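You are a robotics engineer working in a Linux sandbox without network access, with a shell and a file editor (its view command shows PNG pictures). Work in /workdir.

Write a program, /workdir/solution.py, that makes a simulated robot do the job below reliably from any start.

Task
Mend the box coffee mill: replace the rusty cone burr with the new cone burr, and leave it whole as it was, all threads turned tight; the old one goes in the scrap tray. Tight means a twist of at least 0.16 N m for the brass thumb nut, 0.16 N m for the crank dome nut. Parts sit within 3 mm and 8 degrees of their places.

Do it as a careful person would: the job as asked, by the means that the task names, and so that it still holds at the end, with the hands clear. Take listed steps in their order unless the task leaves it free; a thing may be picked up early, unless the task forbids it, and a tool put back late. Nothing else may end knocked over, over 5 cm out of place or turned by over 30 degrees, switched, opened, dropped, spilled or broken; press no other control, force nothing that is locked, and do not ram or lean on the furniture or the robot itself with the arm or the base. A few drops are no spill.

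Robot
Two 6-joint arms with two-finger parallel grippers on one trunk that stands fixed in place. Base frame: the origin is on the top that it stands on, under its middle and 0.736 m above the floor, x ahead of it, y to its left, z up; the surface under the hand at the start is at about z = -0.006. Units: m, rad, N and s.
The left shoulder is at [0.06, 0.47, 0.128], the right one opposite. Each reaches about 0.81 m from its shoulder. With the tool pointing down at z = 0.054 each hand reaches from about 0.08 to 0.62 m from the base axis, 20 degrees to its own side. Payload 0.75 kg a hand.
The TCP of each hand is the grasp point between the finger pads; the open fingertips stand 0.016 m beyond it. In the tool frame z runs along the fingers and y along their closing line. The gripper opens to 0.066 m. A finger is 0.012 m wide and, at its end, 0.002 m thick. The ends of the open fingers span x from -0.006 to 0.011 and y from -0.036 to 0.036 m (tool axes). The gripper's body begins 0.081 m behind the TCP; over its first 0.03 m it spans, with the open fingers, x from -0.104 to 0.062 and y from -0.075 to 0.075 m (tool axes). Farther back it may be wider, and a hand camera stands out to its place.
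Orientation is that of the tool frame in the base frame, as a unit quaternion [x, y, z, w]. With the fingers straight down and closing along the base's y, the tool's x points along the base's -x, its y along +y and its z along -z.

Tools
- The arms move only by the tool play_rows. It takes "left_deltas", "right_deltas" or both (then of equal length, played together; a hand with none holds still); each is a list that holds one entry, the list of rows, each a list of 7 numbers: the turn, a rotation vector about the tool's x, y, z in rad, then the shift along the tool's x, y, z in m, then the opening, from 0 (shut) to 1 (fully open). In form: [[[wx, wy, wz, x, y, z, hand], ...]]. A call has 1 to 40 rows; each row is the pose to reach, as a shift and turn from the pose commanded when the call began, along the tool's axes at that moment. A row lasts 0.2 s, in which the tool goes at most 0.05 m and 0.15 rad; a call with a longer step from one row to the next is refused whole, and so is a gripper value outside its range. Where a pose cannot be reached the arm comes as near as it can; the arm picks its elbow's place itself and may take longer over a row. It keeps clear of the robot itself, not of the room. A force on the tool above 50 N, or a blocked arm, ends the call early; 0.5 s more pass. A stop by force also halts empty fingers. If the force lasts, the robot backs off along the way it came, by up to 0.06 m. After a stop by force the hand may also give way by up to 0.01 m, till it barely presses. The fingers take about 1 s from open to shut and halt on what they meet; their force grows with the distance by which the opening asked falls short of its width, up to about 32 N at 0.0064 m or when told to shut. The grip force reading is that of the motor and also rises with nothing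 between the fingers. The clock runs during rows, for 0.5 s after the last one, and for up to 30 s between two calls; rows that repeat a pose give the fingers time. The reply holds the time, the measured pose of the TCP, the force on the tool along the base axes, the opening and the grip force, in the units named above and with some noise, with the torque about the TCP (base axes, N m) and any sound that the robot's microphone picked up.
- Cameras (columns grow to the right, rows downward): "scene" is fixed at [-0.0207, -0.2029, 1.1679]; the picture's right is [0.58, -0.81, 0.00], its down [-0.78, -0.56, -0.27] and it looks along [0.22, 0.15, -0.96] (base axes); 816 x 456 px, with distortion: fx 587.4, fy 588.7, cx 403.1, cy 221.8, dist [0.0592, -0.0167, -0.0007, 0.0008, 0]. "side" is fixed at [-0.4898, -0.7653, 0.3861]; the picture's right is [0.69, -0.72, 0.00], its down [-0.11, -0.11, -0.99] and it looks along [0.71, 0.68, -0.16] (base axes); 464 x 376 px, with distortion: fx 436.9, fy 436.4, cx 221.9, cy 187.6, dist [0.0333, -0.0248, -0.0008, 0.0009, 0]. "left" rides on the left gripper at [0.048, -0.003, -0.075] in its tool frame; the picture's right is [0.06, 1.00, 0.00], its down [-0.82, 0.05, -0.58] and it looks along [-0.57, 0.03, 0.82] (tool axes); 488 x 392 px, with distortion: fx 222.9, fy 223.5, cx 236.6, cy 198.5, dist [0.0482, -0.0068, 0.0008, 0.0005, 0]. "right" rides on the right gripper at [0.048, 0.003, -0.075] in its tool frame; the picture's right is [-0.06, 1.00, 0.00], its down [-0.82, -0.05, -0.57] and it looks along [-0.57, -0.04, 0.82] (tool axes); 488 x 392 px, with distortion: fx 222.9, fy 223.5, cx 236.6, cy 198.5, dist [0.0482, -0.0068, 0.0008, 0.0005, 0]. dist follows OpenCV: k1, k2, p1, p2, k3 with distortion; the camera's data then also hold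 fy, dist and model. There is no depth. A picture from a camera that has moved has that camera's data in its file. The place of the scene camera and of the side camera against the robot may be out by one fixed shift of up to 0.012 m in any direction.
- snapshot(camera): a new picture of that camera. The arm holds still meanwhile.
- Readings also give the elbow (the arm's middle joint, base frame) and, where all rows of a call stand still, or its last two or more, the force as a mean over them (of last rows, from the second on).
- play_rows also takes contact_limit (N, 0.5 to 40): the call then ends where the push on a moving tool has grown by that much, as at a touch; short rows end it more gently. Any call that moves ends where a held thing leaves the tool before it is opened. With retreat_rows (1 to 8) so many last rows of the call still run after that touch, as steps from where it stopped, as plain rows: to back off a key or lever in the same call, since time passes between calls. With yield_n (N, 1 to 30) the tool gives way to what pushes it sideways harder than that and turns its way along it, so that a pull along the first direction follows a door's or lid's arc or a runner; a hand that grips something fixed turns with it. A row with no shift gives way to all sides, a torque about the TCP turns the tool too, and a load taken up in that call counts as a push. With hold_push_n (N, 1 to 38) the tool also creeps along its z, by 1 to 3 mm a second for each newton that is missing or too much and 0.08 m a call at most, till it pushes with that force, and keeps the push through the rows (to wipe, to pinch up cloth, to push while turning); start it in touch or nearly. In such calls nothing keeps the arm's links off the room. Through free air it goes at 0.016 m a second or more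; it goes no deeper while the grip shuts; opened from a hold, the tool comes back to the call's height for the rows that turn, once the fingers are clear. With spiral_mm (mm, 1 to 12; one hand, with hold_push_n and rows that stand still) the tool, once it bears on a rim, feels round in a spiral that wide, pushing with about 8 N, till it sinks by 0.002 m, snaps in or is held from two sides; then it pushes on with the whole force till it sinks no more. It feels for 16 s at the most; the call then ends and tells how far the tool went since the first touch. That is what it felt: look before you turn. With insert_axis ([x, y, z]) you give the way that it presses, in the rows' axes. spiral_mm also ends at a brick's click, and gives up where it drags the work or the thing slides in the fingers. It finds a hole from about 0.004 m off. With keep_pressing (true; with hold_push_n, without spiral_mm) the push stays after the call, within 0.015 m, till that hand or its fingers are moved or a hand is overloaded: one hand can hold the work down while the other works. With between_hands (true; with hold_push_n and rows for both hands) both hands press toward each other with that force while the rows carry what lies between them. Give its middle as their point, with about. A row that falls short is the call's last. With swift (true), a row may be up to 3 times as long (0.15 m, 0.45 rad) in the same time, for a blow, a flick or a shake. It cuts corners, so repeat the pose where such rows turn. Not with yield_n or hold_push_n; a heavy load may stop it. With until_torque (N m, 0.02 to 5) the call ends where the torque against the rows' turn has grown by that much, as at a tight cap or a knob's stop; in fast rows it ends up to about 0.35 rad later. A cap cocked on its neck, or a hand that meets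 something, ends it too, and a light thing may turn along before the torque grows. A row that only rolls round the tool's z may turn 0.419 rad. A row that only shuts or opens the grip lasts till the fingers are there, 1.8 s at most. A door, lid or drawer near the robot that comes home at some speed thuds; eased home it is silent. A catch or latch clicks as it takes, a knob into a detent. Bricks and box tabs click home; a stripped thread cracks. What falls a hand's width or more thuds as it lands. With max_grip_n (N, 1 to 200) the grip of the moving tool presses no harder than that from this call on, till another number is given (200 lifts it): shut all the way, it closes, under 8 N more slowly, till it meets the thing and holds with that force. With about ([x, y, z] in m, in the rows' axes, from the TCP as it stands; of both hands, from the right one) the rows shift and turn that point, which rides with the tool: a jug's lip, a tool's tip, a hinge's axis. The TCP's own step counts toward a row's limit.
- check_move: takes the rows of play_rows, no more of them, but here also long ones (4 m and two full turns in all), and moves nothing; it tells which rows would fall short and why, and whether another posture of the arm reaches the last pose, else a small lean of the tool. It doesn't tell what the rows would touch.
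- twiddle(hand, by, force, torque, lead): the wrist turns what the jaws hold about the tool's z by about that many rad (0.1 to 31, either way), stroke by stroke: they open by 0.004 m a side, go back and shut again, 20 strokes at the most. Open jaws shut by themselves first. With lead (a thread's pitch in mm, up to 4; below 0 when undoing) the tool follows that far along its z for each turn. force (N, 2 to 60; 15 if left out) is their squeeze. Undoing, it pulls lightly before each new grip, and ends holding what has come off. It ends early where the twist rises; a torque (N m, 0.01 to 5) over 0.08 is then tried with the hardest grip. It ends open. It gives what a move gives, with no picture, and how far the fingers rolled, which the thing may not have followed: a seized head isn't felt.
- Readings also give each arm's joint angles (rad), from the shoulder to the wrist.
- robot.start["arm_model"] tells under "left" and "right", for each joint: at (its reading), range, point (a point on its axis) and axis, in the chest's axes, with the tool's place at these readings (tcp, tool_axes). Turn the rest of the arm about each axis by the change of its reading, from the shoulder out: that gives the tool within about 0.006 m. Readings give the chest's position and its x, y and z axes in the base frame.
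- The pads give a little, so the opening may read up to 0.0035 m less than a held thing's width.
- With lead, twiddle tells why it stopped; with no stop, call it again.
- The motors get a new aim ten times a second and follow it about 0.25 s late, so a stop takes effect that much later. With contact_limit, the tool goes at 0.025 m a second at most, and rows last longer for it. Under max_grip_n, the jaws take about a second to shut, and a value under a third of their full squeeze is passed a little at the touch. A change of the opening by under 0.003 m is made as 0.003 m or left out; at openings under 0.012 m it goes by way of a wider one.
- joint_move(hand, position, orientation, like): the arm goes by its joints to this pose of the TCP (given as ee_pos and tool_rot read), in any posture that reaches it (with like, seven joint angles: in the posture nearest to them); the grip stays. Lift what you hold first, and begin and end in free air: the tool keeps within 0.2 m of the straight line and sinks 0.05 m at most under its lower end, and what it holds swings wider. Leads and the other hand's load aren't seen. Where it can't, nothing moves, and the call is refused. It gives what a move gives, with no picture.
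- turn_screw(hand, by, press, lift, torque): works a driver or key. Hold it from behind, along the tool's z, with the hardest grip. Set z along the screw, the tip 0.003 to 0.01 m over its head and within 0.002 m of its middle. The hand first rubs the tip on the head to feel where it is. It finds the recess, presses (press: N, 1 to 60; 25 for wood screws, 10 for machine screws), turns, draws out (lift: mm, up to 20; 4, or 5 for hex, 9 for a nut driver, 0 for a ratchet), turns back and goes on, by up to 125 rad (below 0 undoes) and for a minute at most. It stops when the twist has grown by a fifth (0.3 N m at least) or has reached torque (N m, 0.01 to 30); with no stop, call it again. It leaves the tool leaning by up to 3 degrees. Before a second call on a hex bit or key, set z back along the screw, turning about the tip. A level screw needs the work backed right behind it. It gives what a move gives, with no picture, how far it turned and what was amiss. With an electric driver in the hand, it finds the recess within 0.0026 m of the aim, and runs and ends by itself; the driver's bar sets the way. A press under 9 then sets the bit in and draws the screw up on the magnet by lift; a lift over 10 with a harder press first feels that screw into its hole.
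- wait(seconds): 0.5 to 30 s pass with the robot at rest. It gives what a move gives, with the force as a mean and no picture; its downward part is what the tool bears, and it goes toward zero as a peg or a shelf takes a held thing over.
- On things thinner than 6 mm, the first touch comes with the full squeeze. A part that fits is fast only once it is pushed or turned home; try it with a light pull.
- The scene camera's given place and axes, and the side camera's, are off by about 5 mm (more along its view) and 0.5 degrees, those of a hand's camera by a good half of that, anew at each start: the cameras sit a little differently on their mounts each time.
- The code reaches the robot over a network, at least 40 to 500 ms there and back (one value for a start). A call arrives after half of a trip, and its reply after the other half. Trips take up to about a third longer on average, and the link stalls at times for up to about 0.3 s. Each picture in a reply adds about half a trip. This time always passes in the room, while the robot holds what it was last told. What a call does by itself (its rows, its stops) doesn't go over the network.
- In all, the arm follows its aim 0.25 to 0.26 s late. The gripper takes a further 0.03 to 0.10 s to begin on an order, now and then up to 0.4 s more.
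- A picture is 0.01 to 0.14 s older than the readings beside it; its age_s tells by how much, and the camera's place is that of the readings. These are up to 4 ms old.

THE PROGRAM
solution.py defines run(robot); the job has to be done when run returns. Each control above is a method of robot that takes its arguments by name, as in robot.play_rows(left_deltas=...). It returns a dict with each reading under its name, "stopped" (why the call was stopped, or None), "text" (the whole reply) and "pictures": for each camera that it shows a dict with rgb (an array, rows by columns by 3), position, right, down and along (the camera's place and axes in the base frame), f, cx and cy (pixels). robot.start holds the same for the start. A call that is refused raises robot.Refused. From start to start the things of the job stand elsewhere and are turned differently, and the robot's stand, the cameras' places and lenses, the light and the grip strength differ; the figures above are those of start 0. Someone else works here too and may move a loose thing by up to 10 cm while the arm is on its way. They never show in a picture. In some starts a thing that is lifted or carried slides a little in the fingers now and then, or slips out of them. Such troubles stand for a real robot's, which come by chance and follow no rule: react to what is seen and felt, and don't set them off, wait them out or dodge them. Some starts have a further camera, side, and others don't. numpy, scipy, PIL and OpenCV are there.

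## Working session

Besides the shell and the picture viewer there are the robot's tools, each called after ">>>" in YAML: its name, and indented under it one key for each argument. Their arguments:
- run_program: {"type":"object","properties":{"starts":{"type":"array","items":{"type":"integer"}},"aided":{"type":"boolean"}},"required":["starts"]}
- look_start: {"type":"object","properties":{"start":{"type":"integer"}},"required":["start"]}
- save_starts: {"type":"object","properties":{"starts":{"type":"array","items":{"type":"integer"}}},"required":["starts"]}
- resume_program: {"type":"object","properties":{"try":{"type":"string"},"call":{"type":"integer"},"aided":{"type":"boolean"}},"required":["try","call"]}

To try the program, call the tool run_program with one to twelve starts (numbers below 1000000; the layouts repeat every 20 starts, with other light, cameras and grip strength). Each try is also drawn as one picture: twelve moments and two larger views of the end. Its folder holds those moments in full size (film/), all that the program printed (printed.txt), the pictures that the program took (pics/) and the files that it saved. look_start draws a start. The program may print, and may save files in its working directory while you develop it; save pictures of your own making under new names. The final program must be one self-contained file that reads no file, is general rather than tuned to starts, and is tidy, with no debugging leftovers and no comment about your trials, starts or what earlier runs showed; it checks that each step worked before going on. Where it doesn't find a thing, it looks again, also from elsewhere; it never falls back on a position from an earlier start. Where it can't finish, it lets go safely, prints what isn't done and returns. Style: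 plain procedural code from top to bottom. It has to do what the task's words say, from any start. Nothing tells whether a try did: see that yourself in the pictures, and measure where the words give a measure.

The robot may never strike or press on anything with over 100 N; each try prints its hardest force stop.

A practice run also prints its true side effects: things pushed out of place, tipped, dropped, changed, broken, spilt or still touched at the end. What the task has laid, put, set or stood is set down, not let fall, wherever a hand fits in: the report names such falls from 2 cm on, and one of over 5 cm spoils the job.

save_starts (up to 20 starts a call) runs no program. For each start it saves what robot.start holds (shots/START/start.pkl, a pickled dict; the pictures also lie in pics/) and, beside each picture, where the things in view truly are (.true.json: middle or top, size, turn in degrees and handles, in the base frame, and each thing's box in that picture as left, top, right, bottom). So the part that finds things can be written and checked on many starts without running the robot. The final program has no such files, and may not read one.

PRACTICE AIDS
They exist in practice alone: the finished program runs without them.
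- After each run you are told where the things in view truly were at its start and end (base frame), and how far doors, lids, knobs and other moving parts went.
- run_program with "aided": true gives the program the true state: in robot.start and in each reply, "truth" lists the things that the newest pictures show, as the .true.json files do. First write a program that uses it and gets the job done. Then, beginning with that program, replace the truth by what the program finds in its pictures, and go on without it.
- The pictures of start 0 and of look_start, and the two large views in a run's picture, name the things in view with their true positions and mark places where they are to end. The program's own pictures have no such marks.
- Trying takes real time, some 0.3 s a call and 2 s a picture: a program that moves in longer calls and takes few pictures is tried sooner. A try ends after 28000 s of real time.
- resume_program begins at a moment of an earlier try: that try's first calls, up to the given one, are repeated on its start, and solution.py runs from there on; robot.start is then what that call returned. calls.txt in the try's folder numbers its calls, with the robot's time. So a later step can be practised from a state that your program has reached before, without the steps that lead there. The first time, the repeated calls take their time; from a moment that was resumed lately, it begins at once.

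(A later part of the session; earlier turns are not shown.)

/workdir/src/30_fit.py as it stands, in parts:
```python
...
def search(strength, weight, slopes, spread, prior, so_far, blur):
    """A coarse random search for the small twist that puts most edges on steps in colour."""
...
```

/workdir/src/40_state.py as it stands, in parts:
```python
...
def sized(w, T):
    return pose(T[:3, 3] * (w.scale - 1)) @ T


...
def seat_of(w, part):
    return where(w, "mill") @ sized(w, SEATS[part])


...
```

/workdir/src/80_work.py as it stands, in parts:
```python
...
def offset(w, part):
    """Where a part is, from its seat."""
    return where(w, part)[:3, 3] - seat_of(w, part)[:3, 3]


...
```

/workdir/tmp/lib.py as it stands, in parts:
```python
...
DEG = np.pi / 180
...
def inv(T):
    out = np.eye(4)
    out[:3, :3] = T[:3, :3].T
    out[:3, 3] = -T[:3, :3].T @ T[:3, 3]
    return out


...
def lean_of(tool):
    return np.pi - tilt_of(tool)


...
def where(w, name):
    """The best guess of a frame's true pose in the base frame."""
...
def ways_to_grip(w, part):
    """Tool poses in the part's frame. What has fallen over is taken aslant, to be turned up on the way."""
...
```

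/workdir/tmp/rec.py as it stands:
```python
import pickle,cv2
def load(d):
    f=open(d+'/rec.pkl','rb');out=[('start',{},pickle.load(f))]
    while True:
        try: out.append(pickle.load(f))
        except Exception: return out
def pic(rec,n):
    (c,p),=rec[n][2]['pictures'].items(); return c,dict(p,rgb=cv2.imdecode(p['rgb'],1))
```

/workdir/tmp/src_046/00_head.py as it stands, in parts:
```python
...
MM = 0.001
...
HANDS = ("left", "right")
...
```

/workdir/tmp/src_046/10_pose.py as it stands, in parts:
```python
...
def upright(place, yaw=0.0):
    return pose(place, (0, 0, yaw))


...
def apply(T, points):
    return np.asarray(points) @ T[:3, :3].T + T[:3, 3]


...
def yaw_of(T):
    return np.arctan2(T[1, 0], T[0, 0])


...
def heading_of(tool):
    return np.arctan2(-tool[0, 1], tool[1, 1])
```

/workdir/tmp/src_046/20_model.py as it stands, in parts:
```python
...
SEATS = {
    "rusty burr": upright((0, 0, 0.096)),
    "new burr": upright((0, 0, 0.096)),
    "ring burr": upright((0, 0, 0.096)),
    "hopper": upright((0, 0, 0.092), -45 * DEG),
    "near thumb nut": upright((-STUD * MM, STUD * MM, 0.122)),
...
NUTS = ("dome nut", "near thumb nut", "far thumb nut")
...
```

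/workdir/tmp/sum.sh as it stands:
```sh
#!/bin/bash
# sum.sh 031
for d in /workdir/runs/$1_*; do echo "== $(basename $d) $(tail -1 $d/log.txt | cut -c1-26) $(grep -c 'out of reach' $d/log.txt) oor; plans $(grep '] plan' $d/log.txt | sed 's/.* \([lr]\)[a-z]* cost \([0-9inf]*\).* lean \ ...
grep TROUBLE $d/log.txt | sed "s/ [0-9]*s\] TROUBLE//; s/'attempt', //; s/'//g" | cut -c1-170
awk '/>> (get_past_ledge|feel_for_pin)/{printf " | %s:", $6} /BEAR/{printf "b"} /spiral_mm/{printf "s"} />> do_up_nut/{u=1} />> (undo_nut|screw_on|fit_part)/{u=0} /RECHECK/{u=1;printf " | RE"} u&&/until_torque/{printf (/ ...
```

View /workdir/tmp/m.jpg

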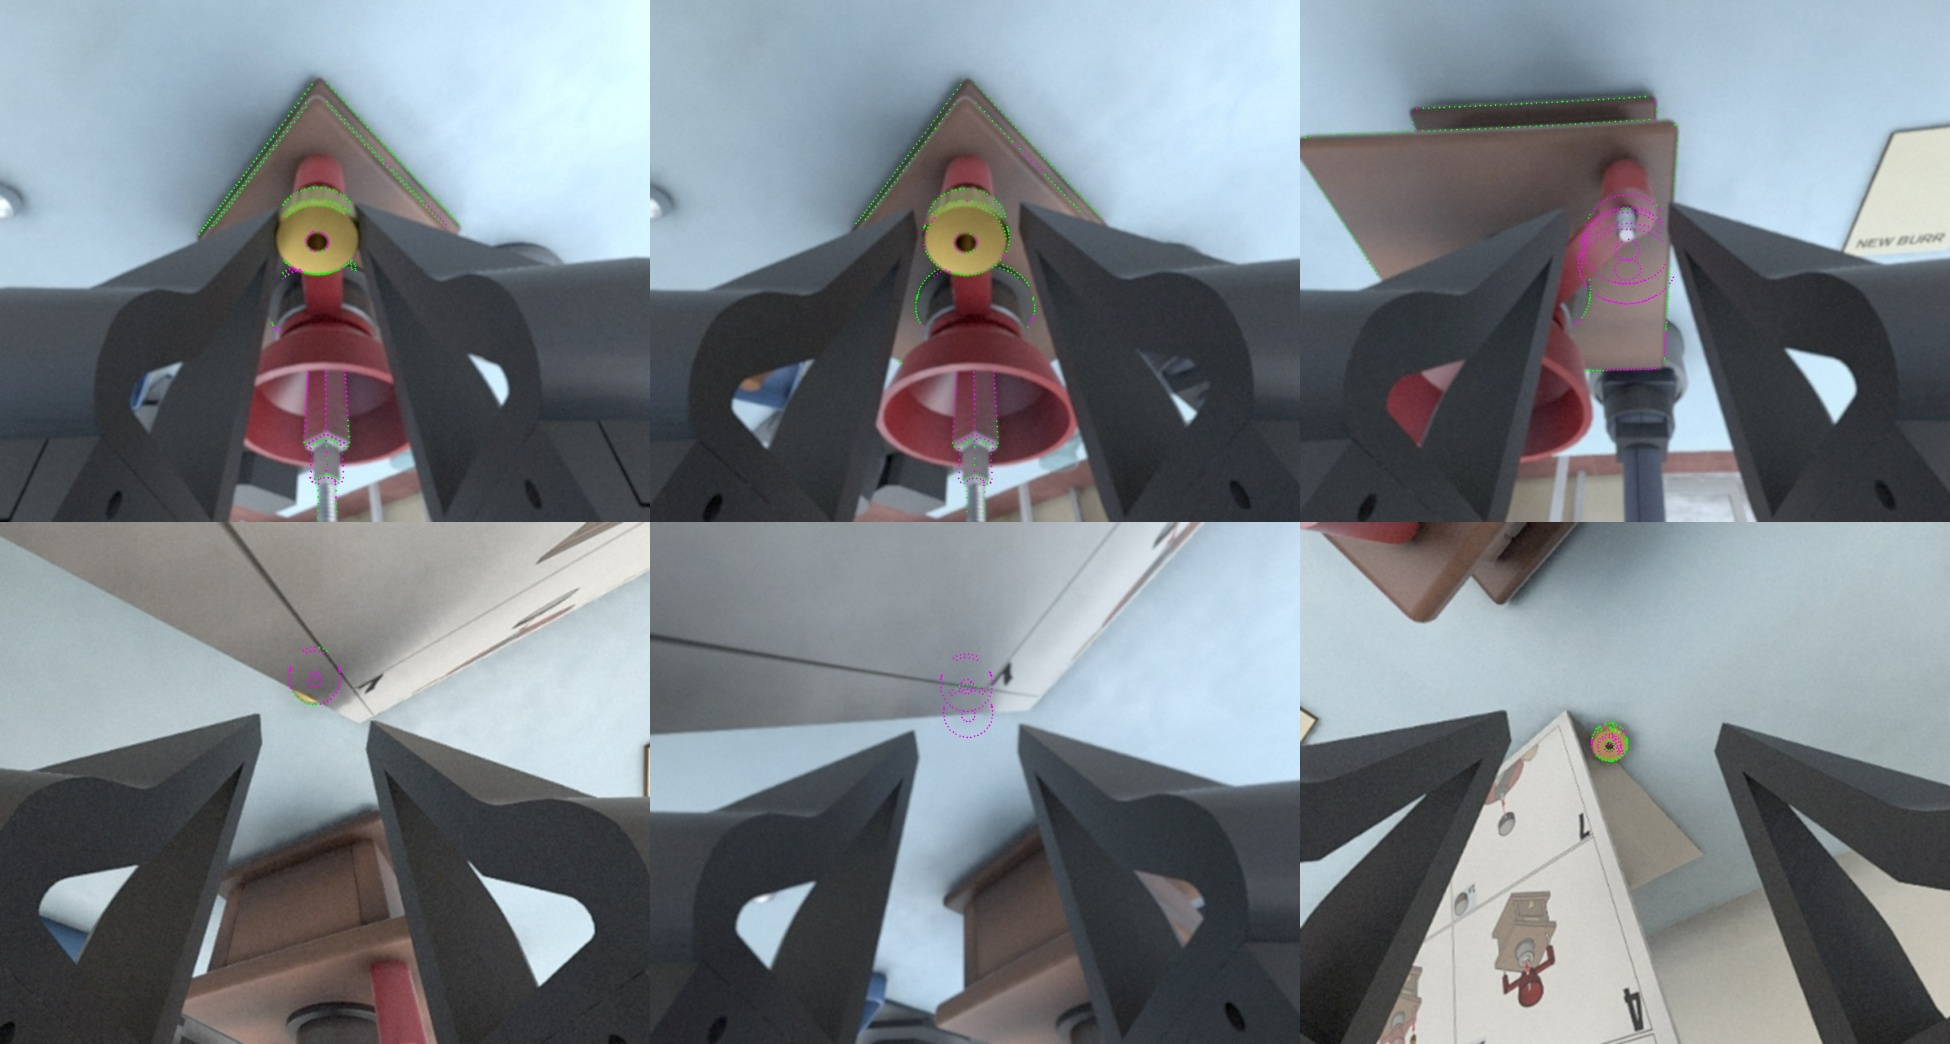

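```bash
cd /workdir/tmp; export OMP_NUM_THREADS=1; cat ../src/*.py > lib.py; cat off.py; cat > e1.py <<'E'
from off import *
import pickle
for n in (585,588,590,596,598,600,608):
    w=SimpleNamespace(**pickle.load(open(f'../runs/046_start80/st/{n:04d}.pkl','rb')))
    p='far thumb nut'
    print(n,(inv(where(w,'right'))@where(w,p))[:3,3]*1000, 'nominal',inv(ways_to_grip(w,p)[0])[:3,3]*1000,'tool',where(w,'right')[:3,3]*1000, lean_of(where(w,'right'))/DEG, w.arms['right'].strain)
E
python3 e1.py
```

```text
import pickle,time,rec,lib
from lib import *
np.set_printoptions(suppress=True,precision=1,linewidth=200)
lib.L=print; lib.fmt=fmt=lambda T:f"{T[:3,3]*1000} yaw {yaw_of(T)/DEG:.0f} tilt {tilt_of(T)/DEG:.0f}"
lib._tracked=lambda w,pic,name,fits,j,ok: print('  track',name,[round(f.share,2) for f in fits],j,ok,fmt(where(w,name)))
_R={}
def state(run,n):
    d='/workdir/runs/'+run
    if d not in _R: _R[d]=rec.load(d)
    w=SimpleNamespace(**pickle.load(open(f'{d}/st/{n:04d}.pkl','rb'))); c,p=rec.pic(_R[d],n)
    return w,prepare(w,c,p),{t['name']:t for t in _R[d][n][2].get('truth') or []}
585 [ 1.5 -0.4 21.2] nominal [ 1.5  0.  22. ] tool [  14.7 -168.5   16.8] 0.2772025937032652 [ 0.9  1.   1.  -0.1 -1.   0.3]
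588 [ 1.7 -0.2 20.8] nominal [ 1.5  0.  22. ] tool [  14.4 -168.1   16.8] 0.28678058118199135 [0.  0.1 0.5 0.  0.  0. ]
590 [ 1.7  0.  20.9] nominal [ 1.5  0.  22. ] tool [226.2   6.7 179.5] 0.7066832061325075 [-1.  -1.   1.   0.9 -1.  -1. ]
596 [ 2.1  0.  20.3] nominal [ 1.5  0.  22. ] tool [224.4   8.4 158.8] 1.0934166639629563 [ 0.   0.  -0.1 -0.  -0.8 -0.9]
598 [ 2.2  0.  20.2] nominal [ 1.5  0.  22. ] tool [225.6  10.9 153. ] 1.9222741817042666 [ 0.   4.5  5.3 -0.  -0.8 -0.9]
600 [ 1.9  0.2 19.7] nominal [ 1.5  0.  22. ] tool [225.5  10.2 152.5] 1.585645259466403 [ 0.   1.3  0.7 -0.  -0.8 -0.9]
608 [ 0.9  3.2 16. ] nominal [ 1.5  0.  22. ] tool [226.1  13.1 148.9] 0.6105946780332122 [ 0.   0.   0.6  0.7 -1.   0.2]
```

```bash
cd /workdir; cat > tmp/first.py <<'E'
import sys,glob,re
for r in sys.argv[1:]:
  for d in sorted(glob.glob(f'/workdir/runs/{r}_*')):
    out=[];cur=None
    for l in open(d+'/log.txt'):
        m=re.search(r'>> do_up_nut \w+ (.*)',l)
        if m: cur=m[1].strip(); out.append([cur[:1]]); z=None; continue
        if not cur: continue
        m=re.search(r'play_rows \w (\d+) .* p \[\s*\S+\s+\S+\s+([^\]\s]+)',l)
        if m:
            if m[1]=='30' and len(out[-1])<3: out[-1].append(f'(dz{float(m[2])-z:+.0f})')
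            z=float(m[2])
        m=re.search(r'see . %s (OK|NO).*rel \S+ \[\s*\S+\s+\S+\s+([^\]\s]+)'%cur,l)
        if m:
            out[-1].append(m[2] if m[1]=='OK' else 'X')
            if len(out[-1])>5: cur=None
    print(d[-2:],' | '.join(' '.join(o) for o in out))
E
python3 tmp/first.py 033 045 046
```

```text
40 n 7.1 (dz-0) 6.8 6.1 5.2 | f 7.2 (dz-2) 6.5 5.8 5. | d 7.7 (dz-0) 7.5 6.9 6.2
41 n 3.4 (dz-2) 3.4 3. 2.4 | f 6.9 (dz+0) 6.1 5.8 5.3 | d 8.7 (dz-2) 7.7 7. 6.3
42 n 6.8 (dz-1) 6.4 6.1 5.4 | f 6.3 (dz-0) 5.8 5. 4.5 | d 7.4 (dz+3) 6.7 6.4 5.9
43 n 5.6 (dz-0) 5.3 5. 4.7 | f 5.6 (dz+1) 5. 4.1 3.7 | d 6.6 (dz-1) 5.9 5.4 4.7
45 n 4.7 (dz+0) 4.3 3.7 3. | f 3.9 (dz+0) 3.6 3.3 2.7 | d 5.7 (dz-1) 5.2 4.6 3.8
46 n 6. (dz-0) 6. 5.7 5.4
47 n 4.9 (dz+0) 4.4 3.8 3.2 | f 5.4 (dz-1) 4.7 4.2 3.7 | d 6.6 (dz+2) 5.9 5.1 4.8
51 n 6.8 (dz-1) 6.3 5.9 5.4 | f 6.8 (dz-0) 6.6 5.9 5.2 | d 8.2 (dz+0) 7.4 6.9 6.1
66 n 6.3 (dz-0) 5.9 5.4 4.8 | f 5.5 (dz-2) 5.3 4.8 4.1 | d 7.2 (dz-0) 6.8 6.3 5.7
69 n 5.6 (dz+0) 4.9 4.1 3.3 | f 4.9 (dz-0) 4.4 3.7 3.1 | d 6.1 (dz-1) 5.7 5.1 4.4
72 n 6.2 (dz-0) 6. 5.3 5. | f 6. (dz-1) 5.8 5.1 4.5 | d 7.3 (dz+0) 6.6 5.9 5.3
73 n 6.6 (dz+0) 6.2 5.6 4.9 | f 6.2 (dz-0) 5.6 5.2 4.9 | d 7.5 (dz+1) 7.3 6.6 6.
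74 n 5.5 (dz+0) 5.1 4.7 4. | f 5. (dz-0) 4.8 4.7 4.1 | d 6.8 (dz+3) 6.3 5.6 4.8
75 n 4.9 (dz-0) 4.3 3.7 3.2 | f 4.6 (dz+0) 4.4 3.9 3.4 | d 5.7 (dz-2) 5.6 4.9 4.5
77 n 6.4 (dz-0) 5.8 5.3 4.8 | f 6. (dz+1) 5.8 5.4 5.1 | d 6.8 (dz-0) 6.7 6.2 5.7
78 n 7.3 (dz+1) 7.1 6.6 5.8 | f 6.7 (dz+0) 6.3 5.9 5.6 | d 8.2 (dz-1) 7.2 6.4 5.8
80 n 7. (dz-0) 6.4 6.1 5.3 | f 7.5 (dz+2) X X X
81 n 7.3 (dz-0) 6.8 6.2 5.8 | f 6.4 (dz-1) 6.3 6. 5.5 | d 8.3 (dz+2) 7.9 7.3 6.6
82 n 6.4 (dz-1) 6.1 5.7 5.1 | f 6.4 (dz-0) 5.7 5.4 5. | d 7.8 (dz+0) 7.4 6.8 6.2
83 n 5.3 (dz+0) 5.5 4.8 4.2 | f 5.2 (dz-0) 5.1 4.6 3.6 | d 6.6 (dz+1) 6. 5.3 4.5
84 n 5.2 (dz-0) 4.9 4.6 3.9 | f 5.4 (dz+0) 5. 4.8 4.1 | d 6.5 (dz-0) 5.8 5.3 4.7
85 n 4.2 (dz+0) 3.9 3.6 3.1 | f 4.7 (dz+0) 3.8 3.1 2.7 | d 5.6 (dz+0) 5.1 4.6 3.8
86 n 5.6 (dz+0) 5.7 5.3 4.9 | f 5.6 (dz-0) 5.2 4.7 4.4 | d 7.2 (dz+0) 6.8 6.2 5.7
87 n 4.9 (dz+1) 5. 4.5 3.8 | f 5.1 (dz-0) 4.6 4.1 3.5 | d 6.2 (dz+2) 5.6 5.3 4.6
88 n 6.5 (dz+1) 6.2 5.7 5.3 | f 6.4 (dz+1) 5.8 5.3 4.7 | d 7.6 (dz-1) 7.2 6.7 6.
89 n 5.4 (dz+0) 5.1 4.4 3.8 | f 4.9 (dz-0) 4.9 4.5 3.9 | d 6.7 (dz-1) 5.9 5.3 4.7
90 n 6.4 (dz+0) 5.7 5.2 4.4 | f 5.9 (dz-0) 5.6 4.7 4. | d 6.8 (dz-1) 6.2 5.6 4.9
91 n 6.8 (dz+0) 6.4 5.8 5.3 | f 7.2 (dz-1) 6.7 5.8 5. | d 8. (dz+0) 7.6 7.1 6.5
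```

```bash
cd /workdir; for d in runs/046_start8[0-7]; do echo $d; awk '/>> feel_for_pin/{p=$6} /spiral_mm/{s=$0; sub(/.*q6 [^ ]* /,"",s); print "  ",p,$1,$2,s}' $d/log.txt | cut -c1-210; done; cd tmp; python3 - <<'E'
import rec
R=rec.load('/workdir/runs/046_start80')
for n in (597,607): print(R[n][2]['text'][-900:],'\n')
E
```

```text
runs/046_start80
   near [523 1001s] !{'stopped': 'stopped in row 2 (left hand): it sank and bears again, or is held from two sides; the commanded pose is now the measured one', 'the left 
   far [597 1193s] !{'the right tool went since the first touch': [0.0005, 0.0024, -0.0009]}
runs/046_start81
   near [539 1037s] !{'the left tool went since the first touch': [-0.0005, 0.004, -0.0001]}
   far [615 1226s] !{'stopped': 'stopped in row 2 (right hand): it sank and bears again, or is held from two sides; the commanded pose is now the measured one', 'the righ
   crank [704 1424s] !{'stopped': 'stopped in row 2 (left hand): it sank and bears again, or is held from two sides; the commanded pose is now the measured one', 'the left 
   dome [731 1478s] !{'the right tool went since the first touch': [0.0007, -0.0034, -0.0005]}
runs/046_start82
   near [554 1176s] !{'stopped': 'stopped in row 2 (left hand): it sank and bears again, or is held from two sides; the commanded pose is now the measured one', 'the left 
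   far [632 1388s] !{'stopped': 'stopped in row 2 (right hand): it sank and bears again, or is held from two sides; the commanded pose is now the measured one', 'the righ
   crank [723 1607s] !{'stopped': 'stopped in row 2 (left hand): it sank and bears again, or is held from two sides; the commanded pose is now the measured one', 'the left 
   dome [745 1663s] !{'the right tool went since the first touch': [0.0004, 0.0024, 0.0004]}
runs/046_start83
   near [549 1116s] !{'stopped': 'stopped in row 2 (left hand): it sank and bears again, or is held from two sides; the commanded pose is now the measured one', 'the left 
   near [558 1132s] !{'stopped': 'stopped in row 2 (left hand): it sank and bears again, or is held from two sides; the commanded pose is now the measured one', 'the left 
   far [642 1324s] !{'stopped': 'stopped in row 2 (right hand): it sank and bears again, or is held from two sides; the commanded pose is now the measured one', 'the righ
   crank [715 1494s] !{'stopped': 'stopped in row 2 (left hand): it sank and bears again, or is held from two sides; the commanded pose is now the measured one', 'the left 
   dome [737 1543s] !{'the left tool went since the first touch': [0.0024, 0.0005, -0.0004]}
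runs/046_start84
   near [526 963s] !{'stopped': 'stopped in row 2 (left hand): it sank and bears again, or is held from two sides; the commanded pose is now the measured one', 'the left 
   far [584 1129s] !{'the right tool went since the first touch': [0.0024, -0.0071, -0.0003]}
   crank [670 1305s] !{'stopped': 'stopped in row 2 (left hand): it sank and bears again, or is held from two sides; the commanded pose is now the measured one', 'the left 
   dome [693 1356s] !{'the left tool went since the first touch': [0.0006, -0.0005, -0.0002]}
runs/046_start85
   near [584 1320s] !{'stopped': 'stopped in row 2 (left hand): it sank and bears again, or is held from two sides; the commanded pose is now the measured one', 'the left 
   far [670 1592s] !{'stopped': 'stopped in row 2 (left hand): it sank and bears again, or is held from two sides; the commanded pose is now the measured one', 'the left 
   crank [765 1822s] !{'the left tool went since the first touch': [0.0007, -0.0034, 0.0011]}
   dome [789 1883s] !{'the left tool went since the first touch': [0.0, 0.0002, -0.0007]}
runs/046_start86
   near [598 1118s] !{'stopped': 'stopped in row 2 (right hand): it sank and bears again, or is held from two sides; the commanded pose is now the measured one', 'the righ
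   far [678 1318s] !{'the left tool went since the first touch': [0.0014, -0.0004, -0.0006]}
   crank [771 1518s] !{'the left tool went since the first touch': [0.0012, 0.0024, 0.0001]}
   dome [795 1566s] !{'the left tool went since the first touch': [0.0003, -0.0022, -0.0006]}
runs/046_start87
   near [562 984s] !{'stopped': 'stopped in row 2 (left hand): it sank and bears again, or is held from two sides; the commanded pose is now the measured one', 'the left 
   far [627 1138s] !{'stopped': 'stopped in row 2 (right hand): it sank and bears again, or is held from two sides; the commanded pose is now the measured one', 'the righ
   crank [704 1317s] !{'the right tool went since the first touch': [0.0018, -0.0032, -0.0001]}
   crank [720 1345s] !{'stopped': 'stopped in row 2 (right hand): it sank and bears again, or is held from two sides; the commanded pose is now the measured one', 'the righ
   crank [767 1438s] !{'the right tool went since the first touch': [0.0011, 0.0008, -0.0001]}
   dome [794 1493s] !{'the right tool went since the first touch': [-0.0007, -0.0073, -0.0003]}
   dome [805 1507s] !{'stopped': 'stopped in row 2 (right hand): it sank and bears again, or is held from two sides; the commanded pose is now the measured one', 'the righ
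left_tool_rot: [-0.004, 1.0, 0.027, 0.013]
left_ft_force: [5.3, -2.3, 4.9]
left_mean force: [5.18, -1.4, 5.27]
left_ft_torque: [-0.04, -0.01, 0.01]
left_gripper_width: 0.0344
left_gripper_force: 0.1
left_joint angles: [0.176, -0.511, 0.0, 1.742, -0.059, 1.895, 0.162]
left_elbow: [-0.0342, 0.4869, 0.419]
right_ee_pos: [0.2263, 0.0126, 0.151]
right_tool_rot: [0.925, -0.38, -0.003, -0.017]
right_ft_force: [2.5, 0.3, 16.0]
right_mean force: [1.36, -1.99, 7.36]
right_ft_torque: [-0.65, 0.11, 0.06]
right_gripper_width: 0.0245
right_gripper_force: 32.6
right_joint angles: [1.237, 0.532, 0.0, 1.058, 0.002, 1.517, -1.127]
right_elbow: [0.127, -0.278, 0.3559]
right joints allow a turn about the tool's z of: [4.189, -1.92]
the right tool went since the first touch: [0.0005, 0.0024, -0.0009]
chest position: [0.0001, -0.0, 0.1279]
chest axes: [[1.0, 0.0, 0.0001], [0.0, 1.0, 0.0], [-0.0001, 0.0, 1.0]] 

time_s: 1213.2
left_ee_pos: [0.2499, 0.4479, 0.3196]
left_tool_rot: [-0.004, 1.0, 0.027, 0.013]
left_ft_force: [5.3, -1.4, 5.4]
left_ft_torque: [-0.04, 0.01, 0.0]
left_gripper_width: 0.0344
left_gripper_force: 0.1
left_joint angles: [0.176, -0.511, 0.0, 1.742, -0.059, 1.895, 0.162]
left_elbow: [-0.0342, 0.4869, 0.419]
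right_ee_pos: [0.2272, 0.0144, 0.1467]
right_tool_rot: [1.0, 0.004, -0.001, -0.003]
right_ft_force: [2.0, 5.6, 0.8]
right_ft_torque: [0.12, 0.0, 0.0]
right_gripper_width: 0.0336
right_gripper_force: 0.0
right_joint angles: [1.237, 0.565, 0.0, 1.014, 0.003, 1.553, -1.915]
right_elbow: [0.129, -0.2707, 0.3493]
right joints allow a turn about the tool's z of: [4.887, -1.047]
chest position: [0.0001, -0.0, 0.1279]
chest axes: [[1.0, 0.0, 0.0], [0.0, 1.0, 0.0], [0.0, 0.0, 1.0]]
heard: thud 
```

```bash
cd /workdir/tmp; export OMP_NUM_THREADS=1; cat > chase.py <<'E'
from off import *
import re,sys
def show(run,key,k=0):
    Ls=open(f'../runs/{run}/log.txt').read().splitlines()
    i=[j for j,l in enumerate(Ls) if key in l][k]; hand,part=re.search(r'_nut (\w+) (.*)',Ls[i]).groups(); part=part.strip(); print(run,Ls[i]); last=None; spun=False
    for l in Ls[i+1:]:
        if re.search('>> (screw_on|take_hold|fit_part|clear_hands)',l): break
        m=re.search(r'play_rows \w (\d+) .* p \[([^\]]*)\] F (\[.*?\])',l)
        if m:
            p=np.array([float(x) for x in m[2].split()])
            if m[1]=='30': spun=(p-last,F,m[3])
            last=p;F=m[3]
        m=re.search(r'^\[(\d+) .*see . mill OK.*\[([^\]]*)\] yaw (\S+)',l)
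        if m and spun:
            w=SimpleNamespace(**pickle.load(open(f'../runs/{run}/st/{int(m[1]):04d}.pkl','rb')))
            M=upright(np.array([float(x) for x in m[2].split()])*MM,float(m[3])*DEG)@sized(w,SEATS[part])
            H=where(w,hand); tip=apply(H,(0,0,12*MM))
            print(m[1],'seat moved',(M-seat_of(w,part))[:2,3]*1000,f'{float(m[3])-yaw_of(where(w,"mill"))/DEG:.1f}d','hand moved',spun[0],'axis-seat after',(tip-M[:3,3])[:2]*1000,'lean',-H[:2,2]/DEG,f'head {heading_of(H)/DEG:.0f}',spun[1]); spun=False
for a in sys.argv[1:]:
    r,k,n=a.split(':'); show(r,'>> '+k,int(n))
E
python3 chase.py 046_start82:do_up_nut:2 046_start82:undo_nut:2 046_start88:undo_nut:2 046_start83:do_up_nut:0; bash sum.sh 046 | grep == | cut -c1-200
```

```text
046_start82 [746 1663s] >> do_up_nut right dome nut
753 seat moved [ 0.3 -0. ] -0.8d hand moved [0.3 1.  0.2] axis-seat after [-0.2  3.2] lean [ 0.4 -0.2] head 118 [-0.7, -1.2, -2.5]
756 seat moved [ 1.1 -0.6] -0.8d hand moved [-0.5 -1.7  0.1] axis-seat after [-2.1  1.5] lean [0.7 0.5] head 117 [2.1, 5.7, 1.3]
759 seat moved [ 0.2 -0.4] -0.5d hand moved [0.8 0.4 0. ] axis-seat after [0. 4.] lean [ 0.1 -0. ] head 116 [0.6, 1.0, -0.7]
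766 seat moved [ 1.2 -0.9] -1.5d hand moved [ 0.5 -0.7  0.1] axis-seat after [-2.   2.5] lean [-0.1  0.7] head 116 [1.5, 3.1, 2.1]
769 seat moved [ 1.4 -1.2] -1.6d hand moved [0.5 0.4 0.5] axis-seat after [-1.7  4.9] lean [-0.6  0.6] head 114 [1.1, 1.5, -1.6]
773 seat moved [ 1.3 -2.3] -2.5d hand moved [ 0.2 -0.2 -0.2] axis-seat after [-2.3  4.9] lean [ 0.2 -0.1] head 113 [2.8, 8.9, 2.5]
776 seat moved [ 0.8 -0.8] -1.1d hand moved [ 0.4 -2.  -0.2] axis-seat after [-1.6  1.3] lean [-0.1  1.3] head 110 [1.1, 1.3, 0.3]
780 seat moved [ 2.6 -2.9] -2.9d hand moved [ 0.7 -0.9  0.9] axis-seat after [-3.   4.9] lean [-0.4  1.3] head 109 [0.7, 2.3, 0.0]
784 seat moved [ 0.9 -1. ] -1.0d hand moved [ 0.4 -2.2 -0.9] axis-seat after [-1.7  2.2] lean [0.1 1.2] head 106 [4.0, 9.1, 1.4]
790 seat moved [ 1.4 -1.6] -1.9d hand moved [ 1.7 -2.1 -1.1] axis-seat after [-1.5  1.6] lean [-0.4  0.4] head 105 [2.4, 5.0, 0.5]
796 seat moved [ 0.2 -0.1] -0.1d hand moved [ 0.6 -0.3 -0.9] axis-seat after [0.3 2.9] lean [0.2 0.4] head 103 [1.4, 4.6, 1.0]
800 seat moved [ 0.3 -0.3] -0.2d hand moved [ 2.  -1.7  0. ] axis-seat after [2.  1.9] lean [0.5 0.6] head 44 [2.3, 3.8, 0.3]
046_start82 [221 562s] >> undo_nut right far thumb nut
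244 seat moved [-0.2 -0.4] -0.2d hand moved [ 0.8 -0.4 -0.1] axis-seat after [0.5 0.4] lean [-1.   0.3] head 91 [2.3, 4.7, 1.0]
248 seat moved [ 3.1 -0.3] 1.6d hand moved [ 2.  -0.1  0.5] axis-seat after [-2.2  1.5] lean [-1.  -0.1] head 91 [0.7, 0.2, -0.6]
252 seat moved [-0.2 -0.4] -0.1d hand moved [ 1.  -0.4  0.3] axis-seat after [-0.5  0.6] lean [-0.5 -0.1] head 93 [2.2, 3.8, 1.7]
255 seat moved [-0.2 -2.1] -0.5d hand moved [-1.  -0.2  0.1] axis-seat after [-2.7  1.6] lean [0.2 0. ] head 92 [-3.0, -6.3, -4.1]
258 seat moved [-0.3 -0.5] -0.2d hand moved [ 0.3 -1.6 -1.3] axis-seat after [-0.5  0.1] lean [-0.5  0.5] head 91 [0.2, 0.8, 0.1]
262 seat moved [-0.2 -0.6] -0.2d hand moved [1.3 0.2 0.3] axis-seat after [-0.5  0.9] lean [-0.3  0.4] head 92 [-1.0, -1.5, -2.0]
265 seat moved [-0.4 -1.4] -0.6d hand moved [-2.1  0.   0.2] axis-seat after [-3.8  2.2] lean [0.4 0.4] head 91 [2.1, 2.7, -1.6]
268 seat moved [ 3.2 -0.2] 1.6d hand moved [ 1.6 -0.5  0.1] axis-seat after [-2.6  0.9] lean [-0.7  0.7] head 90 [2.1, 2.2, 0.7]
270 seat moved [ 4.  -2.5] 1.6d hand moved [ 2.2 -0.7  0.3] axis-seat after [-4.5  2.3] lean [-0.8  0.8] head 91 [-0.3, -1.5, -0.1]
276 seat moved [-0.4 -1.3] -0.4d hand moved [-0.1 -0.5  0.8] axis-seat after [-2.7  1.7] lean [-0.4  0.3] head 95 [-0.8, -3.3, -2.1]
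278 seat moved [ 0.7 -0.9] 0.2d hand moved [0.3 0.1 0. ] axis-seat after [-3.6  3.7] lean [-0.4  0.2] head 94 [-1.6, -2.2, -1.4]
281 seat moved [-0.1 -0.5] -0.1d hand moved [ 0.9 -1.1  0.8] axis-seat after [-1.4  0.9] lean [-1.1  0.9] head 93 [0.1, 0.8, -1.5]
046_start88 [219 549s] >> undo_nut right far thumb nut
237 seat moved [ 0.6 -0.7] 0.2d hand moved [ 1.5 -0.6  0.6] axis-seat after [-1.1  1.1] lean [0.6 0.6] head 118 [0.1, -0.9, -0.9]
239 seat moved [ 0.8 -0.7] 0.3d hand moved [0.7 0.7 0.4] axis-seat after [-1.9  1.9] lean [0.5 0.5] head 118 [2.9, 6.0, 1.8]
242 seat moved [-0.3 -1.1] -0.5d hand moved [ 0.3 -1.3  0.4] axis-seat after [-1.2  0.8] lean [0.2 1.1] head 119 [1.5, 3.1, 0.0]
244 seat moved [ 1.7 -0.9] 0.6d hand moved [-0.4 -0.5  0.5] axis-seat after [-3.4  1. ] lean [0.3 1.2] head 119 [0.0, -1.5, -1.5]
248 seat moved [-0.3 -1. ] -0.4d hand moved [ 0.  -0.6 -0.1] axis-seat after [-1.3  1.1] lean [0.  0.5] head 119 [3.0, 7.7, 0.4]
250 seat moved [ 0.7 -0.5] 0.1d hand moved [ 0.5 -1.   0.6] axis-seat after [-1.6  0.7] lean [0.  0.6] head 119 [2.4, 3.4, -1.1]
252 seat moved [ 1.  -0.4] 0.3d hand moved [ 0.7 -0.2  0.2] axis-seat after [-1.4  0.6] lean [-0.1  0.6] head 119 [-0.8, -1.7, -2.0]
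254 seat moved [ 1.7 -0.9] 0.5d hand moved [-1.  -1.   0.6] axis-seat after [-4.5  0.7] lean [0.1 0.7] head 119 [1.3, 1.8, 0.0]
258 seat moved [ 1.3 -0.1] 0.5d hand moved [ 1.  -1.3 -0.5] axis-seat after [-1.5  0.9] lean [-1.   0.6] head 119 [1.8, 4.5, -0.7]
260 seat moved [ 1.7 -0.2] 0.5d hand moved [-1.   0.1  0.1] axis-seat after [-3.8  1.3] lean [-1.   0.6] head 119 [2.4, 4.0, 0.0]
264 seat moved [1.3 0.4] 0.8d hand moved [ 2.2 -0.5  0.4] axis-seat after [-1.3  1. ] lean [-0.6 -0.2] head 120 [2.2, 4.1, 1.8]
268 seat moved [0.9 0.5] 0.6d hand moved [1.2 2.  0.3] axis-seat after [-2.6  1.8] lean [-0.5 -0.5] head 121 [-1.1, -1.9, -1.9]
270 seat moved [ 0.3 -1.1] 0.1d hand moved [-0.2 -0.7  0. ] axis-seat after [-3.5  1.8] lean [-0.4 -0.5] head 121 [-1.3, -0.7, -1.2]
046_start83 [559 1132s] >> do_up_nut left near thumb nut
565 seat moved [ 0.6 -1.8] 0.6d hand moved [ 0.4 -0.1  0.3] axis-seat after [ 0.2 -1. ] lean [-0.2  0.1] head 6 [-1.3, 2.2, -2.6]
569 seat moved [ 0.4 -1.4] 0.4d hand moved [ 0.8  0.4 -0.2] axis-seat after [ 0.4 -0.5] lean [-0.3  0.3] head 7 [-0.7, 2.9, -2.0]
572 seat moved [-0.3 -2.3] 0.9d hand moved [-0.1 -0.5  0. ] axis-seat after [ 0.3 -0.9] lean [-0.2  1. ] head 8 [0.0, -2.1, -0.1]
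576 seat moved [ 0.1 -1.4] 0.5d hand moved [-0.2 -1.5 -0.4] axis-seat after [ 0. -1.] lean [0.1 0.4] head 8 [-0.3, -0.2, -0.5]
578 seat moved [-0.1 -0.1] -0.0d hand moved [0.1 0.8 0.1] axis-seat after [0.2 0.3] lean [0.1 0.1] head 8 [1.5, -3.1, 0.6]
581 seat moved [ 0.9 -0.9] 0.4d hand moved [-0.2  0.4 -0.4] axis-seat after [-0.  -0.7] lean [0.  0.8] head 9 [1.6, -6.5, 1.1]
583 seat moved [-0.   0.4] -0.2d hand moved [ 0.4  0.1 -0.2] axis-seat after [ 0.  -0.2] lean [-0.   0.7] head 9 [0.2, -5.1, 0.7]
587 seat moved [0.5 1.1] -0.5d hand moved [ 0.   1.3 -0.2] axis-seat after [-0.4 -0.3] lean [0.  0.4] head 9 [0.2, -1.0, -1.1]
590 seat moved [-0.2 -2.6] 0.7d hand moved [ 0.1 -0.7  0. ] axis-seat after [ 0.3 -0.3] lean [-0.3  1.1] head 9 [0.0, 0.3, -1.3]
595 seat moved [ 0.5 -1.5] 0.3d hand moved [-0.2 -0.2 -0.2] axis-seat after [ 0.3 -0.1] lean [0.1 0.1] head -50 [0.8, -0.8, 0.7]
== 046_start80 [699 1531s] real 2101.6894 0 oor; plans l9 l12 l15 r13 l21/13 l16 l14 l16/10 l10 l8/16 l12 r10 l74 r87 l90 r102 l111 
== 046_start81 [781 1628s] real 2538.4636 0 oor; plans r9 l13 l12 r15 l25/13 l18/10 l17/10 r16/10 l12/10 l14/16 l16 r9 l11 r7 
== 046_start82 [814 1843s] real 2691.9825 0 oor; plans r9 l10 l12 r16 l12/13 l13/10 l17/10 r21/20 r18 l9/10 l7/13 l10 r10 l10 r7 
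== 046_start83 [799 1692s] real 2566.7810 0 oor; plans l8 l9 l22 r14 l18/24 l15 l14/10 r31/20 l11 l9/24 l21 l63 r10 l8 l7 
== 046_start84 [741 1477s] real 2258.4690 0 oor; plans l8 l10 l12 r10 l14/16 r12/10 l16 l14/20 r15 l7/13 l10 r9 l8 l7 
== 046_start85 [844 2032s] real 2826.1555 0 oor; plans l7 l10 l13 l14 l31/16 l15/20 l13 r15 l10/20 l15/16 l11/16 l11 l11 l40 l8 l6 
== 046_start86 [842 1702s] real 2549.7240 0 oor; plans l8 l11 l15 l15 l25/16 l13 l14 l14 l12/10 l9/16 l12 r18 l11 l8 l7 
== 046_start87 [863 1638s] real 2590.3915 0 oor; plans r10 r17 l18 r20 l38/16 l21 l15 r17/20 l11 l11/16 l11 r12 r10 r13 r8 
== 046_start88 [767 1624s] real 2438.6779 0 oor; plans r9 r11 l13 r21 r35/13 r19/20 l17/10 r15 r10/20 r7/13 l9 r24 r9 r7 
== 046_start89 [944 2093s] real 2952.0936 0 oor; plans r9 r13 r15 r16 r26/24 r17 l19/10 r17/10 r19/10 r12/24 r11 r11 r10 r126/76 r19/36 r21/36 r15 r7 
== 046_start90 [962 2414s] real 3261.4060 0 oor; plans l7 l11 l20 l14 r23/24 l16/10 l14 l16/10 l304/102 l23/20 l11/10 l14/10 r15/13 l17 l11 l8 l7 
== 046_start91 [795 1620s] real 2390.7732 0 oor; plans l8 l10 r13 r16 l15/16 r18 l16 r18/20 r9 l8/16 r11 r9 l8 l14 
```

```bash
cd /workdir/tmp; export OMP_NUM_THREADS=1; cat > chase2.py <<'E'
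from off import *
import re,sys,glob
D=[]
for d in sorted(sum([glob.glob(f'../runs/{r}_*') for r in sys.argv[1:]],[])):
    part=None; spun=False
    for l in open(d+'/log.txt'):
        m=re.search(r'>> (undo|do_up)_nut (\w+) (.*)',l)
        if m: kind,hand,part=m[1],m[2],m[3].strip()
        if ' play_rows ' in l: spun=bool(re.search(r'play_rows \w 30 \[0\. 0\. 0',l)) and 'stopped' not in l
        m=re.search(r'^\[(\d+) .*see . mill OK.*\[([^\]]*)\] yaw (\S+)',l)
        if m and spun and part:
            spun=False
            w=SimpleNamespace(**pickle.load(open(f'{d}/st/{int(m[1]):04d}.pkl','rb')))
            M=upright(np.array([float(x) for x in m[2].split()])*MM,float(m[3])*DEG)@sized(w,SEATS[part])
            H=where(w,hand); Rz=H[:3,:3].T
            after=apply(inv(H),M[:3,3]+(0,0,.0095+offset(w,part)[2]))*1000; mv=Rz@(M-seat_of(w,part))[:3,3]*1000
            D.append((d[-2:],kind,hand,part,after,mv,(M-seat_of(w,part))[:2,3]*1000))
pickle.dump(D,open('chase.pkl','wb'))
for kind in ('undo','do_up'):
  for hand in HANDS:
    for part in NUTS:
        S=[x for x in D if x[1:4]==(kind,hand,part)]
        if not S: continue
        A=np.array([x[4] for x in S]);Mv=np.array([x[5][:2] for x in S])
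        print(kind,hand,part[:4],len(S),'after',A.mean(0),A.std(0),'moved',np.round(Mv.mean(0),2).tolist(),Mv.std(0),'base',np.round(np.mean([x[6] for x in S],0),2).tolist())
for kind in ('undo','do_up'):
    S=[x for x in D if x[1]==kind]; A=np.array([x[4] for x in S]);Mv=np.array([x[5][:2] for x in S]); B=A[:,:2]-Mv
    for ax in (0,1):
      for lo in range(-3,4):
        k=(B[:,ax]>=lo)&(B[:,ax]<lo+1)
        if k.sum()>3: print(kind,'xy'[ax],lo,k.sum(),np.round(Mv[k].mean(0),2).tolist(),Mv[k].std(0))
E
python3 chase2.py 033 045 046
```

```text
undo left dome 225 after [ 0.9 -0.9  7.7] [0.8 0.8 2.7] moved [-0.05, 0.19] [0.3 0.2] base [0.18, -0.11]
undo left near 244 after [ 1.  -1.   9.2] [0.9 0.8 2.3] moved [0.05, 0.11] [0.4 0.4] base [0.13, 0.05]
undo left far  55 after [ 0.8 -0.3 10.2] [1.1 1.1 3.1] moved [0.07, 0.54] [0.9 0.8] base [0.48, 0.11]
undo right dome 108 after [ 0.8 -0.5  7.7] [0.6 0.7 2.5] moved [-0.1, 0.24] [0.2 0.3] base [0.03, 0.27]
undo right near 36 after [ 0.9 -1.   9.4] [1.  0.7 2.9] moved [-0.19, -0.1] [0.5 0.5] base [-0.05, -0.04]
undo right far  250 after [ 1.1 -0.9  9.3] [0.9 0.9 2.4] moved [0.16, -0.03] [0.6 0.8] base [0.15, -0.19]
do_up left dome 161 after [0.5 0.8 7. ] [1.  0.9 2.1] moved [-0.21, -0.06] [0.5 0.5] base [0.2, -0.13]
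do_up left near 228 after [0.5 0.8 8.3] [0.7 0.8 2.2] moved [-0.31, -0.13] [0.7 0.7] base [0.29, -0.06]
do_up left far  34 after [0.2 0.5 9.1] [0.5 0.6 2.8] moved [-0.35, -0.06] [0.7 0.7] base [0.36, 0.03]
do_up right dome 85 after [1.6 0.9 6.6] [1.3 0.9 2.4] moved [0.25, -0.25] [0.9 0.6] base [0.34, -0.17]
do_up right near 50 after [0.9 1.1 9. ] [1.  1.2 3.4] moved [0.2, 0.37] [1.2 1.3] base [-0.62, 0.62]
do_up right far  197 after [0.9 1.1 8.1] [0.8 0.9 1.8] moved [-0.02, -0.08] [0.7 0.7] base [0.01, -0.03]
undo x -2 11 [0.18, 0.53] [0.5 0.4]
undo x -1 98 [0.16, 0.27] [0.5 0.8]
undo x 0 394 [0.07, 0.17] [0.4 0.4]
undo x 1 332 [0.01, 0.08] [0.5 0.6]
undo x 2 73 [-0.15, -0.04] [0.6 0.6]
undo x 3 10 [-0.79, -0.84] [1.  0.9]
undo y -3 98 [0.11, 0.33] [0.5 0.6]
undo y -2 310 [0.06, 0.21] [0.4 0.4]
undo y -1 397 [0.0, 0.09] [0.5 0.5]
undo y 0 92 [-0.07, -0.21] [0.5 0.7]
undo y 1 7 [0.01, -0.82] [0.4 1.4]
do_up x -2 10 [0.57, -0.32] [0.7 0.4]
do_up x -1 113 [0.18, -0.15] [0.5 0.7]
do_up x 0 311 [-0.01, -0.19] [0.6 0.6]
do_up x 1 241 [-0.38, -0.02] [0.7 0.8]
do_up x 2 65 [-0.33, 0.22] [1.2 0.7]
do_up x 3 11 [-0.4, 0.37] [1.4 0.7]
do_up y -2 12 [-0.05, 1.3] [1.5 1.3]
do_up y -1 90 [-0.17, 0.42] [0.7 0.7]
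do_up y 0 300 [-0.18, 0.02] [0.7 0.5]
do_up y 1 243 [-0.07, -0.19] [0.6 0.7]
do_up y 2 88 [-0.01, -0.61] [0.9 0.7]
do_up y 3 20 [-0.01, -0.65] [1. 1.]
```

```bash
cd /workdir/tmp; export OMP_NUM_THREADS=1; cat > e2.py <<'E'
import rec,re,glob,numpy as np
for d in sorted(glob.glob('/workdir/runs/033_*'))[:5]:
    R=rec.load(d); cur=None
    for l in open(d+'/log.txt'):
        m=re.search(r'^\[(\d+) .*>> do_up_nut \w+ (.*)',l)
        if m:
            n=int(m[1]); nm='crank dome nut' if 'dome' in m[2] else 'brass thumb nut'; out=[]
            for k in range(n,n+30):
                if R[k][0]!='snapshot': continue
                h=R[k][1]['camera']; 
                T=[t for t in R[k][2].get('truth') or [] if t['name']==nm]
                P=np.array(R[k][2]['pictures'][h]['position'])
                if T: t=min(T,key=lambda t:np.linalg.norm(t['centre']-P)); out.append(f"{t['centre'][2]*1000:.1f}/{t['yaw']:.0f}")
            print(d[-2:],m[2][:4],*out[:6])
E
python3 e2.py
```

```text
40 near 138.0/-112 138.0/-112 137.0/2 137.0/124 136.0/-117 135.0/9
40 far  138.0/174 138.0/174 138.0/-48 137.0/64 136.0/-159 135.0/-20
40 dome 200.0/178 200.0/178 199.0/-66 198.0/56 198.0/-169 197.0/-58
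41 near 140.0/27 140.0/27 140.0/149 139.0/-94 138.0/47 138.0/171
41 far  140.0/15 140.0/15 140.0/146 139.0/-95 138.0/28 138.0/172
41 dome 201.0/-117 201.0/-117 201.0/2 200.0/128 199.0/-120 199.0/-1
42 near 123.0/-148 123.0/-148 122.0/-9 121.0/116 121.0/-136 120.0/-9
42 far  123.0/82 123.0/82 122.0/-158 121.0/-30 121.0/90 120.0/-147
42 dome 179.0/90 179.0/90 178.0/-128 178.0/3 177.0/139 177.0/-79
43 near 131.0/-86 131.0/-86 130.0/51 129.0/168 129.0/-56 128.0/54
43 far  131.0/-166 131.0/-164 130.0/-31 130.0/98 129.0/-129 128.0/8
43 dome 190.0/38 190.0/32 189.0/152 188.0/-76 188.0/35 187.0/175
45 near 127.0/42 127.0/42 126.0/157 126.0/-65 125.0/57 125.0/-173
45 far  127.0/114 127.0/114 126.0/-127 126.0/6 125.0/143 125.0/-78
45 dome 183.0/-171 183.0/-171 182.0/-37 181.0/86 181.0/-153 180.0/-28
```

```bash
cd /workdir; for s in 82 83 85 86 87 89 90; do echo "== $s"; grep -B2 TROUBLE runs/046_start$s/log.txt | grep -v '^--' | sed "s/'attempt', //; s/'//g; s/  */ /g; s/{hold.*}//" | cut -c1-190; done
```

```text
== 82
[401 926s] . play_rows r 2 [ 0.4 -0.4 0.6 14.1 -1.2 38.6] p [ 301.2 -192.8 64. ] F [0.5, 0.0, 4.0] Tz -0.11 w 0.0398 q6 0.576 
[402 926s] see r new burr NO 0.04 chi 0.2 [ 302.5 -186.4 -9.8] yaw 0.0 lean [0. 0.] 
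[402 926s] TROUBLE the new burr is not where it was expected [fit_part, pick_up, reach_for, look]
== 83
[518 1028s] . play_rows l 2 [ 0.1 0.3 0.3 1.1 2. 44.1] p [354.3 192.9 51.4] F [0.8, -0.5, 3.1] Tz 0.0 w 0.0339 q6 1.243 
[519 1028s] see l near thumb nut NO 0.00 chi 0.0 [353.6 195. -6. ] yaw -0.3 lean [-0. 0.] 
[519 1028s] TROUBLE the near thumb nut is not where it was expected [screw_on, pick_up, reach_for, look]
== 85
[492 1128s] . play_rows l 2 [0. 0. 0. 0. 0. 0.] p [270.8 307.4 65. ] F [0.5, -1.0, -0.3] Tz 0.01 w 0.0038 q6 -2.093 
[493 1128s] see l hopper NO 0.18 chi 4.6 [255.5 336.9 -2.1] yaw 119.8 lean [-0. -0.] 
[493 1128s] TROUBLE the hopper is not where it was expected [fit_part, pick_up, take_hold, look]
[637 1481s] . play_rows l 2 [-0.7 0.4 -1. 2.2 8.9 43.8] p [402.6 165.7 55.5] F [0.2, -1.5, 3.5] Tz 0.0 w 0.0336 q6 -0.094 
[638 1481s] see l far thumb nut NO 0.01 chi 0.5 [401.8 163. -2.6] yaw 29.6 lean [-0. 0.] 
[638 1481s] TROUBLE the far thumb nut is not where it was expected [screw_on, pick_up, reach_for, look]
== 86
[105 295s] >> set_down left dome nut table
[106 302s] . play_rows l 24 [ -2. 1.7 10.7 124. 342.1 98.8] p [355.9 301.1 108.6] F [4.0, -1.3, 1.1] Tz 0.02 w 0.0 q6 -0.511 !{stopped: stopped in row 24 (left hand): the held thing left the
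[106 302s] TROUBLE the dome nut has slipped out of the fingers [put_aside, set_down, travel, play, send]
[567 1036s] . play_rows l 3 [ 0. 0.1 -0.1 -1.1 1.7 15.3] p [ 60.1 162.6 18.2] F [-1.1, -1.2, 3.2] Tz 0.04 w 0.034 q6 0.778 
[568 1036s] see l near thumb nut NO 0.01 chi 0.8 [ 63.4 172.3 -1.6] yaw -30.1 lean [ 0. -0.] 
[568 1036s] TROUBLE the near thumb nut is not where it was expected [screw_on, pick_up, reach_for, look]
== 87
[721 1345s] see r mill OK 0.63 chi 0.9 [248.4 4.9 -3.9] yaw -15.3 lean [0. 0.] s 0.958 
[721 1345s] see r crank NO 0.05 chi 1.1 rel 0.1d [-7.7 9.2 -3.7] tilt 3.5 
[721 1345s] TROUBLE the crank is not where it was expected [fit_part, feel_for_pin, look]
== 89
[754 1589s] see r crank OK 0.59 chi 0.8 rel 0.2d [ 6.3 -7.1 14.3] tilt 0.8 
[755 1591s] . play_rows r 1 [ -1. -1.1 -0.3 -3.8 2. -38.4] p [191.9 -82.5 216.6] F [-0.1, 2.1, -4.0] Tz -0.01 w 0.0205 q6 0.634 
[755 1591s] TROUBLE the crank does not go on [fit_part, feel_for_pin]
[755 1591s] >> set_down right crank table
[756 1598s] . play_rows r 26 [-10.4 4.9 -83. 212.4 -0.3 106.9] p [ 27.1 -190.4 97.4] F [0.4, -1.6, -1.7] Tz 0.02 w 0.0 q6 -0.525 !{stopped: stopped in row 26 (right hand): the held thing lef
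[756 1598s] TROUBLE the crank has slipped out of the fingers [recover, clear_hands, set_down, travel, play, send]
[795 1709s] . play_rows r 3 [ 0. 0.1 0.4 0.2 0.3 16.3] p [ 329.3 -522.8 20.1] F [0.5, -1.1, 3.2] Tz 0.24 w 0.0341 q6 -2.431 
[796 1709s] see r crank NO 0.21 chi 1.4 [ 420.7 -539. -0. ] yaw 150.1 lean [-27.7 -48.2] 
[796 1709s] TROUBLE the crank is not where it was expected [fit_part, pick_up, put_aside, pick_up, reach_for, look]
== 90
[404 1107s] see l mill OK 0.67 chi 2.2 [159.2 -7.7 -3.6] yaw 10.8 lean [0. 0.] s 1.004 
[404 1107s] see l rusty burr OK 0.48 chi 1.0 rel 0.1d [ 0.7 -0.4 0.4] tilt 0.9 
[404 1107s] TROUBLE the rusty burr sticks on the mill [scrap, pick_up, lift_off]
[458 1231s] . play_rows l 1 [-0.5 -0.2 0.2 -0.6 7.6 5.1] p [ 169.7 -249.3 15.9] F [-1.0, 5.4, 10.1] Tz 0.1 w 0.0396 q6 1.934 
[459 1232s] . play_rows l 1 [ 1.2 0.9 -0.1 -0.7 -11.6 -7.8] p [ 169.5 -249.9 15.8] F [-0.8, 0.7, 4.5] Tz -0.02 w 0.0396 q6 1.915 
[459 1232s] TROUBLE the left hand does not get to its place [fit_part, pick_up, put_aside, pick_up, reach_for, close_in]
[599 1498s] see l ring burr OK 0.34 chi 1.0 [255.9 145.8 -3.9] yaw 0.2 lean [-1. 0.4] 
[600 1502s] . play_rows l 19 [ -3.6 -0.2 -14.8 -150.3 131.4 -199.2] p [261.6 150.7 130.6] F [0.6, -0.8, 0.9] Tz -0.04 w 0.0 q6 -1.957 !{stopped: stopped in row 5 (left hand): the held thing 
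[600 1502s] TROUBLE the ring burr has slipped out of the fingers [fit_part, bring_over, travel, play, send]
```

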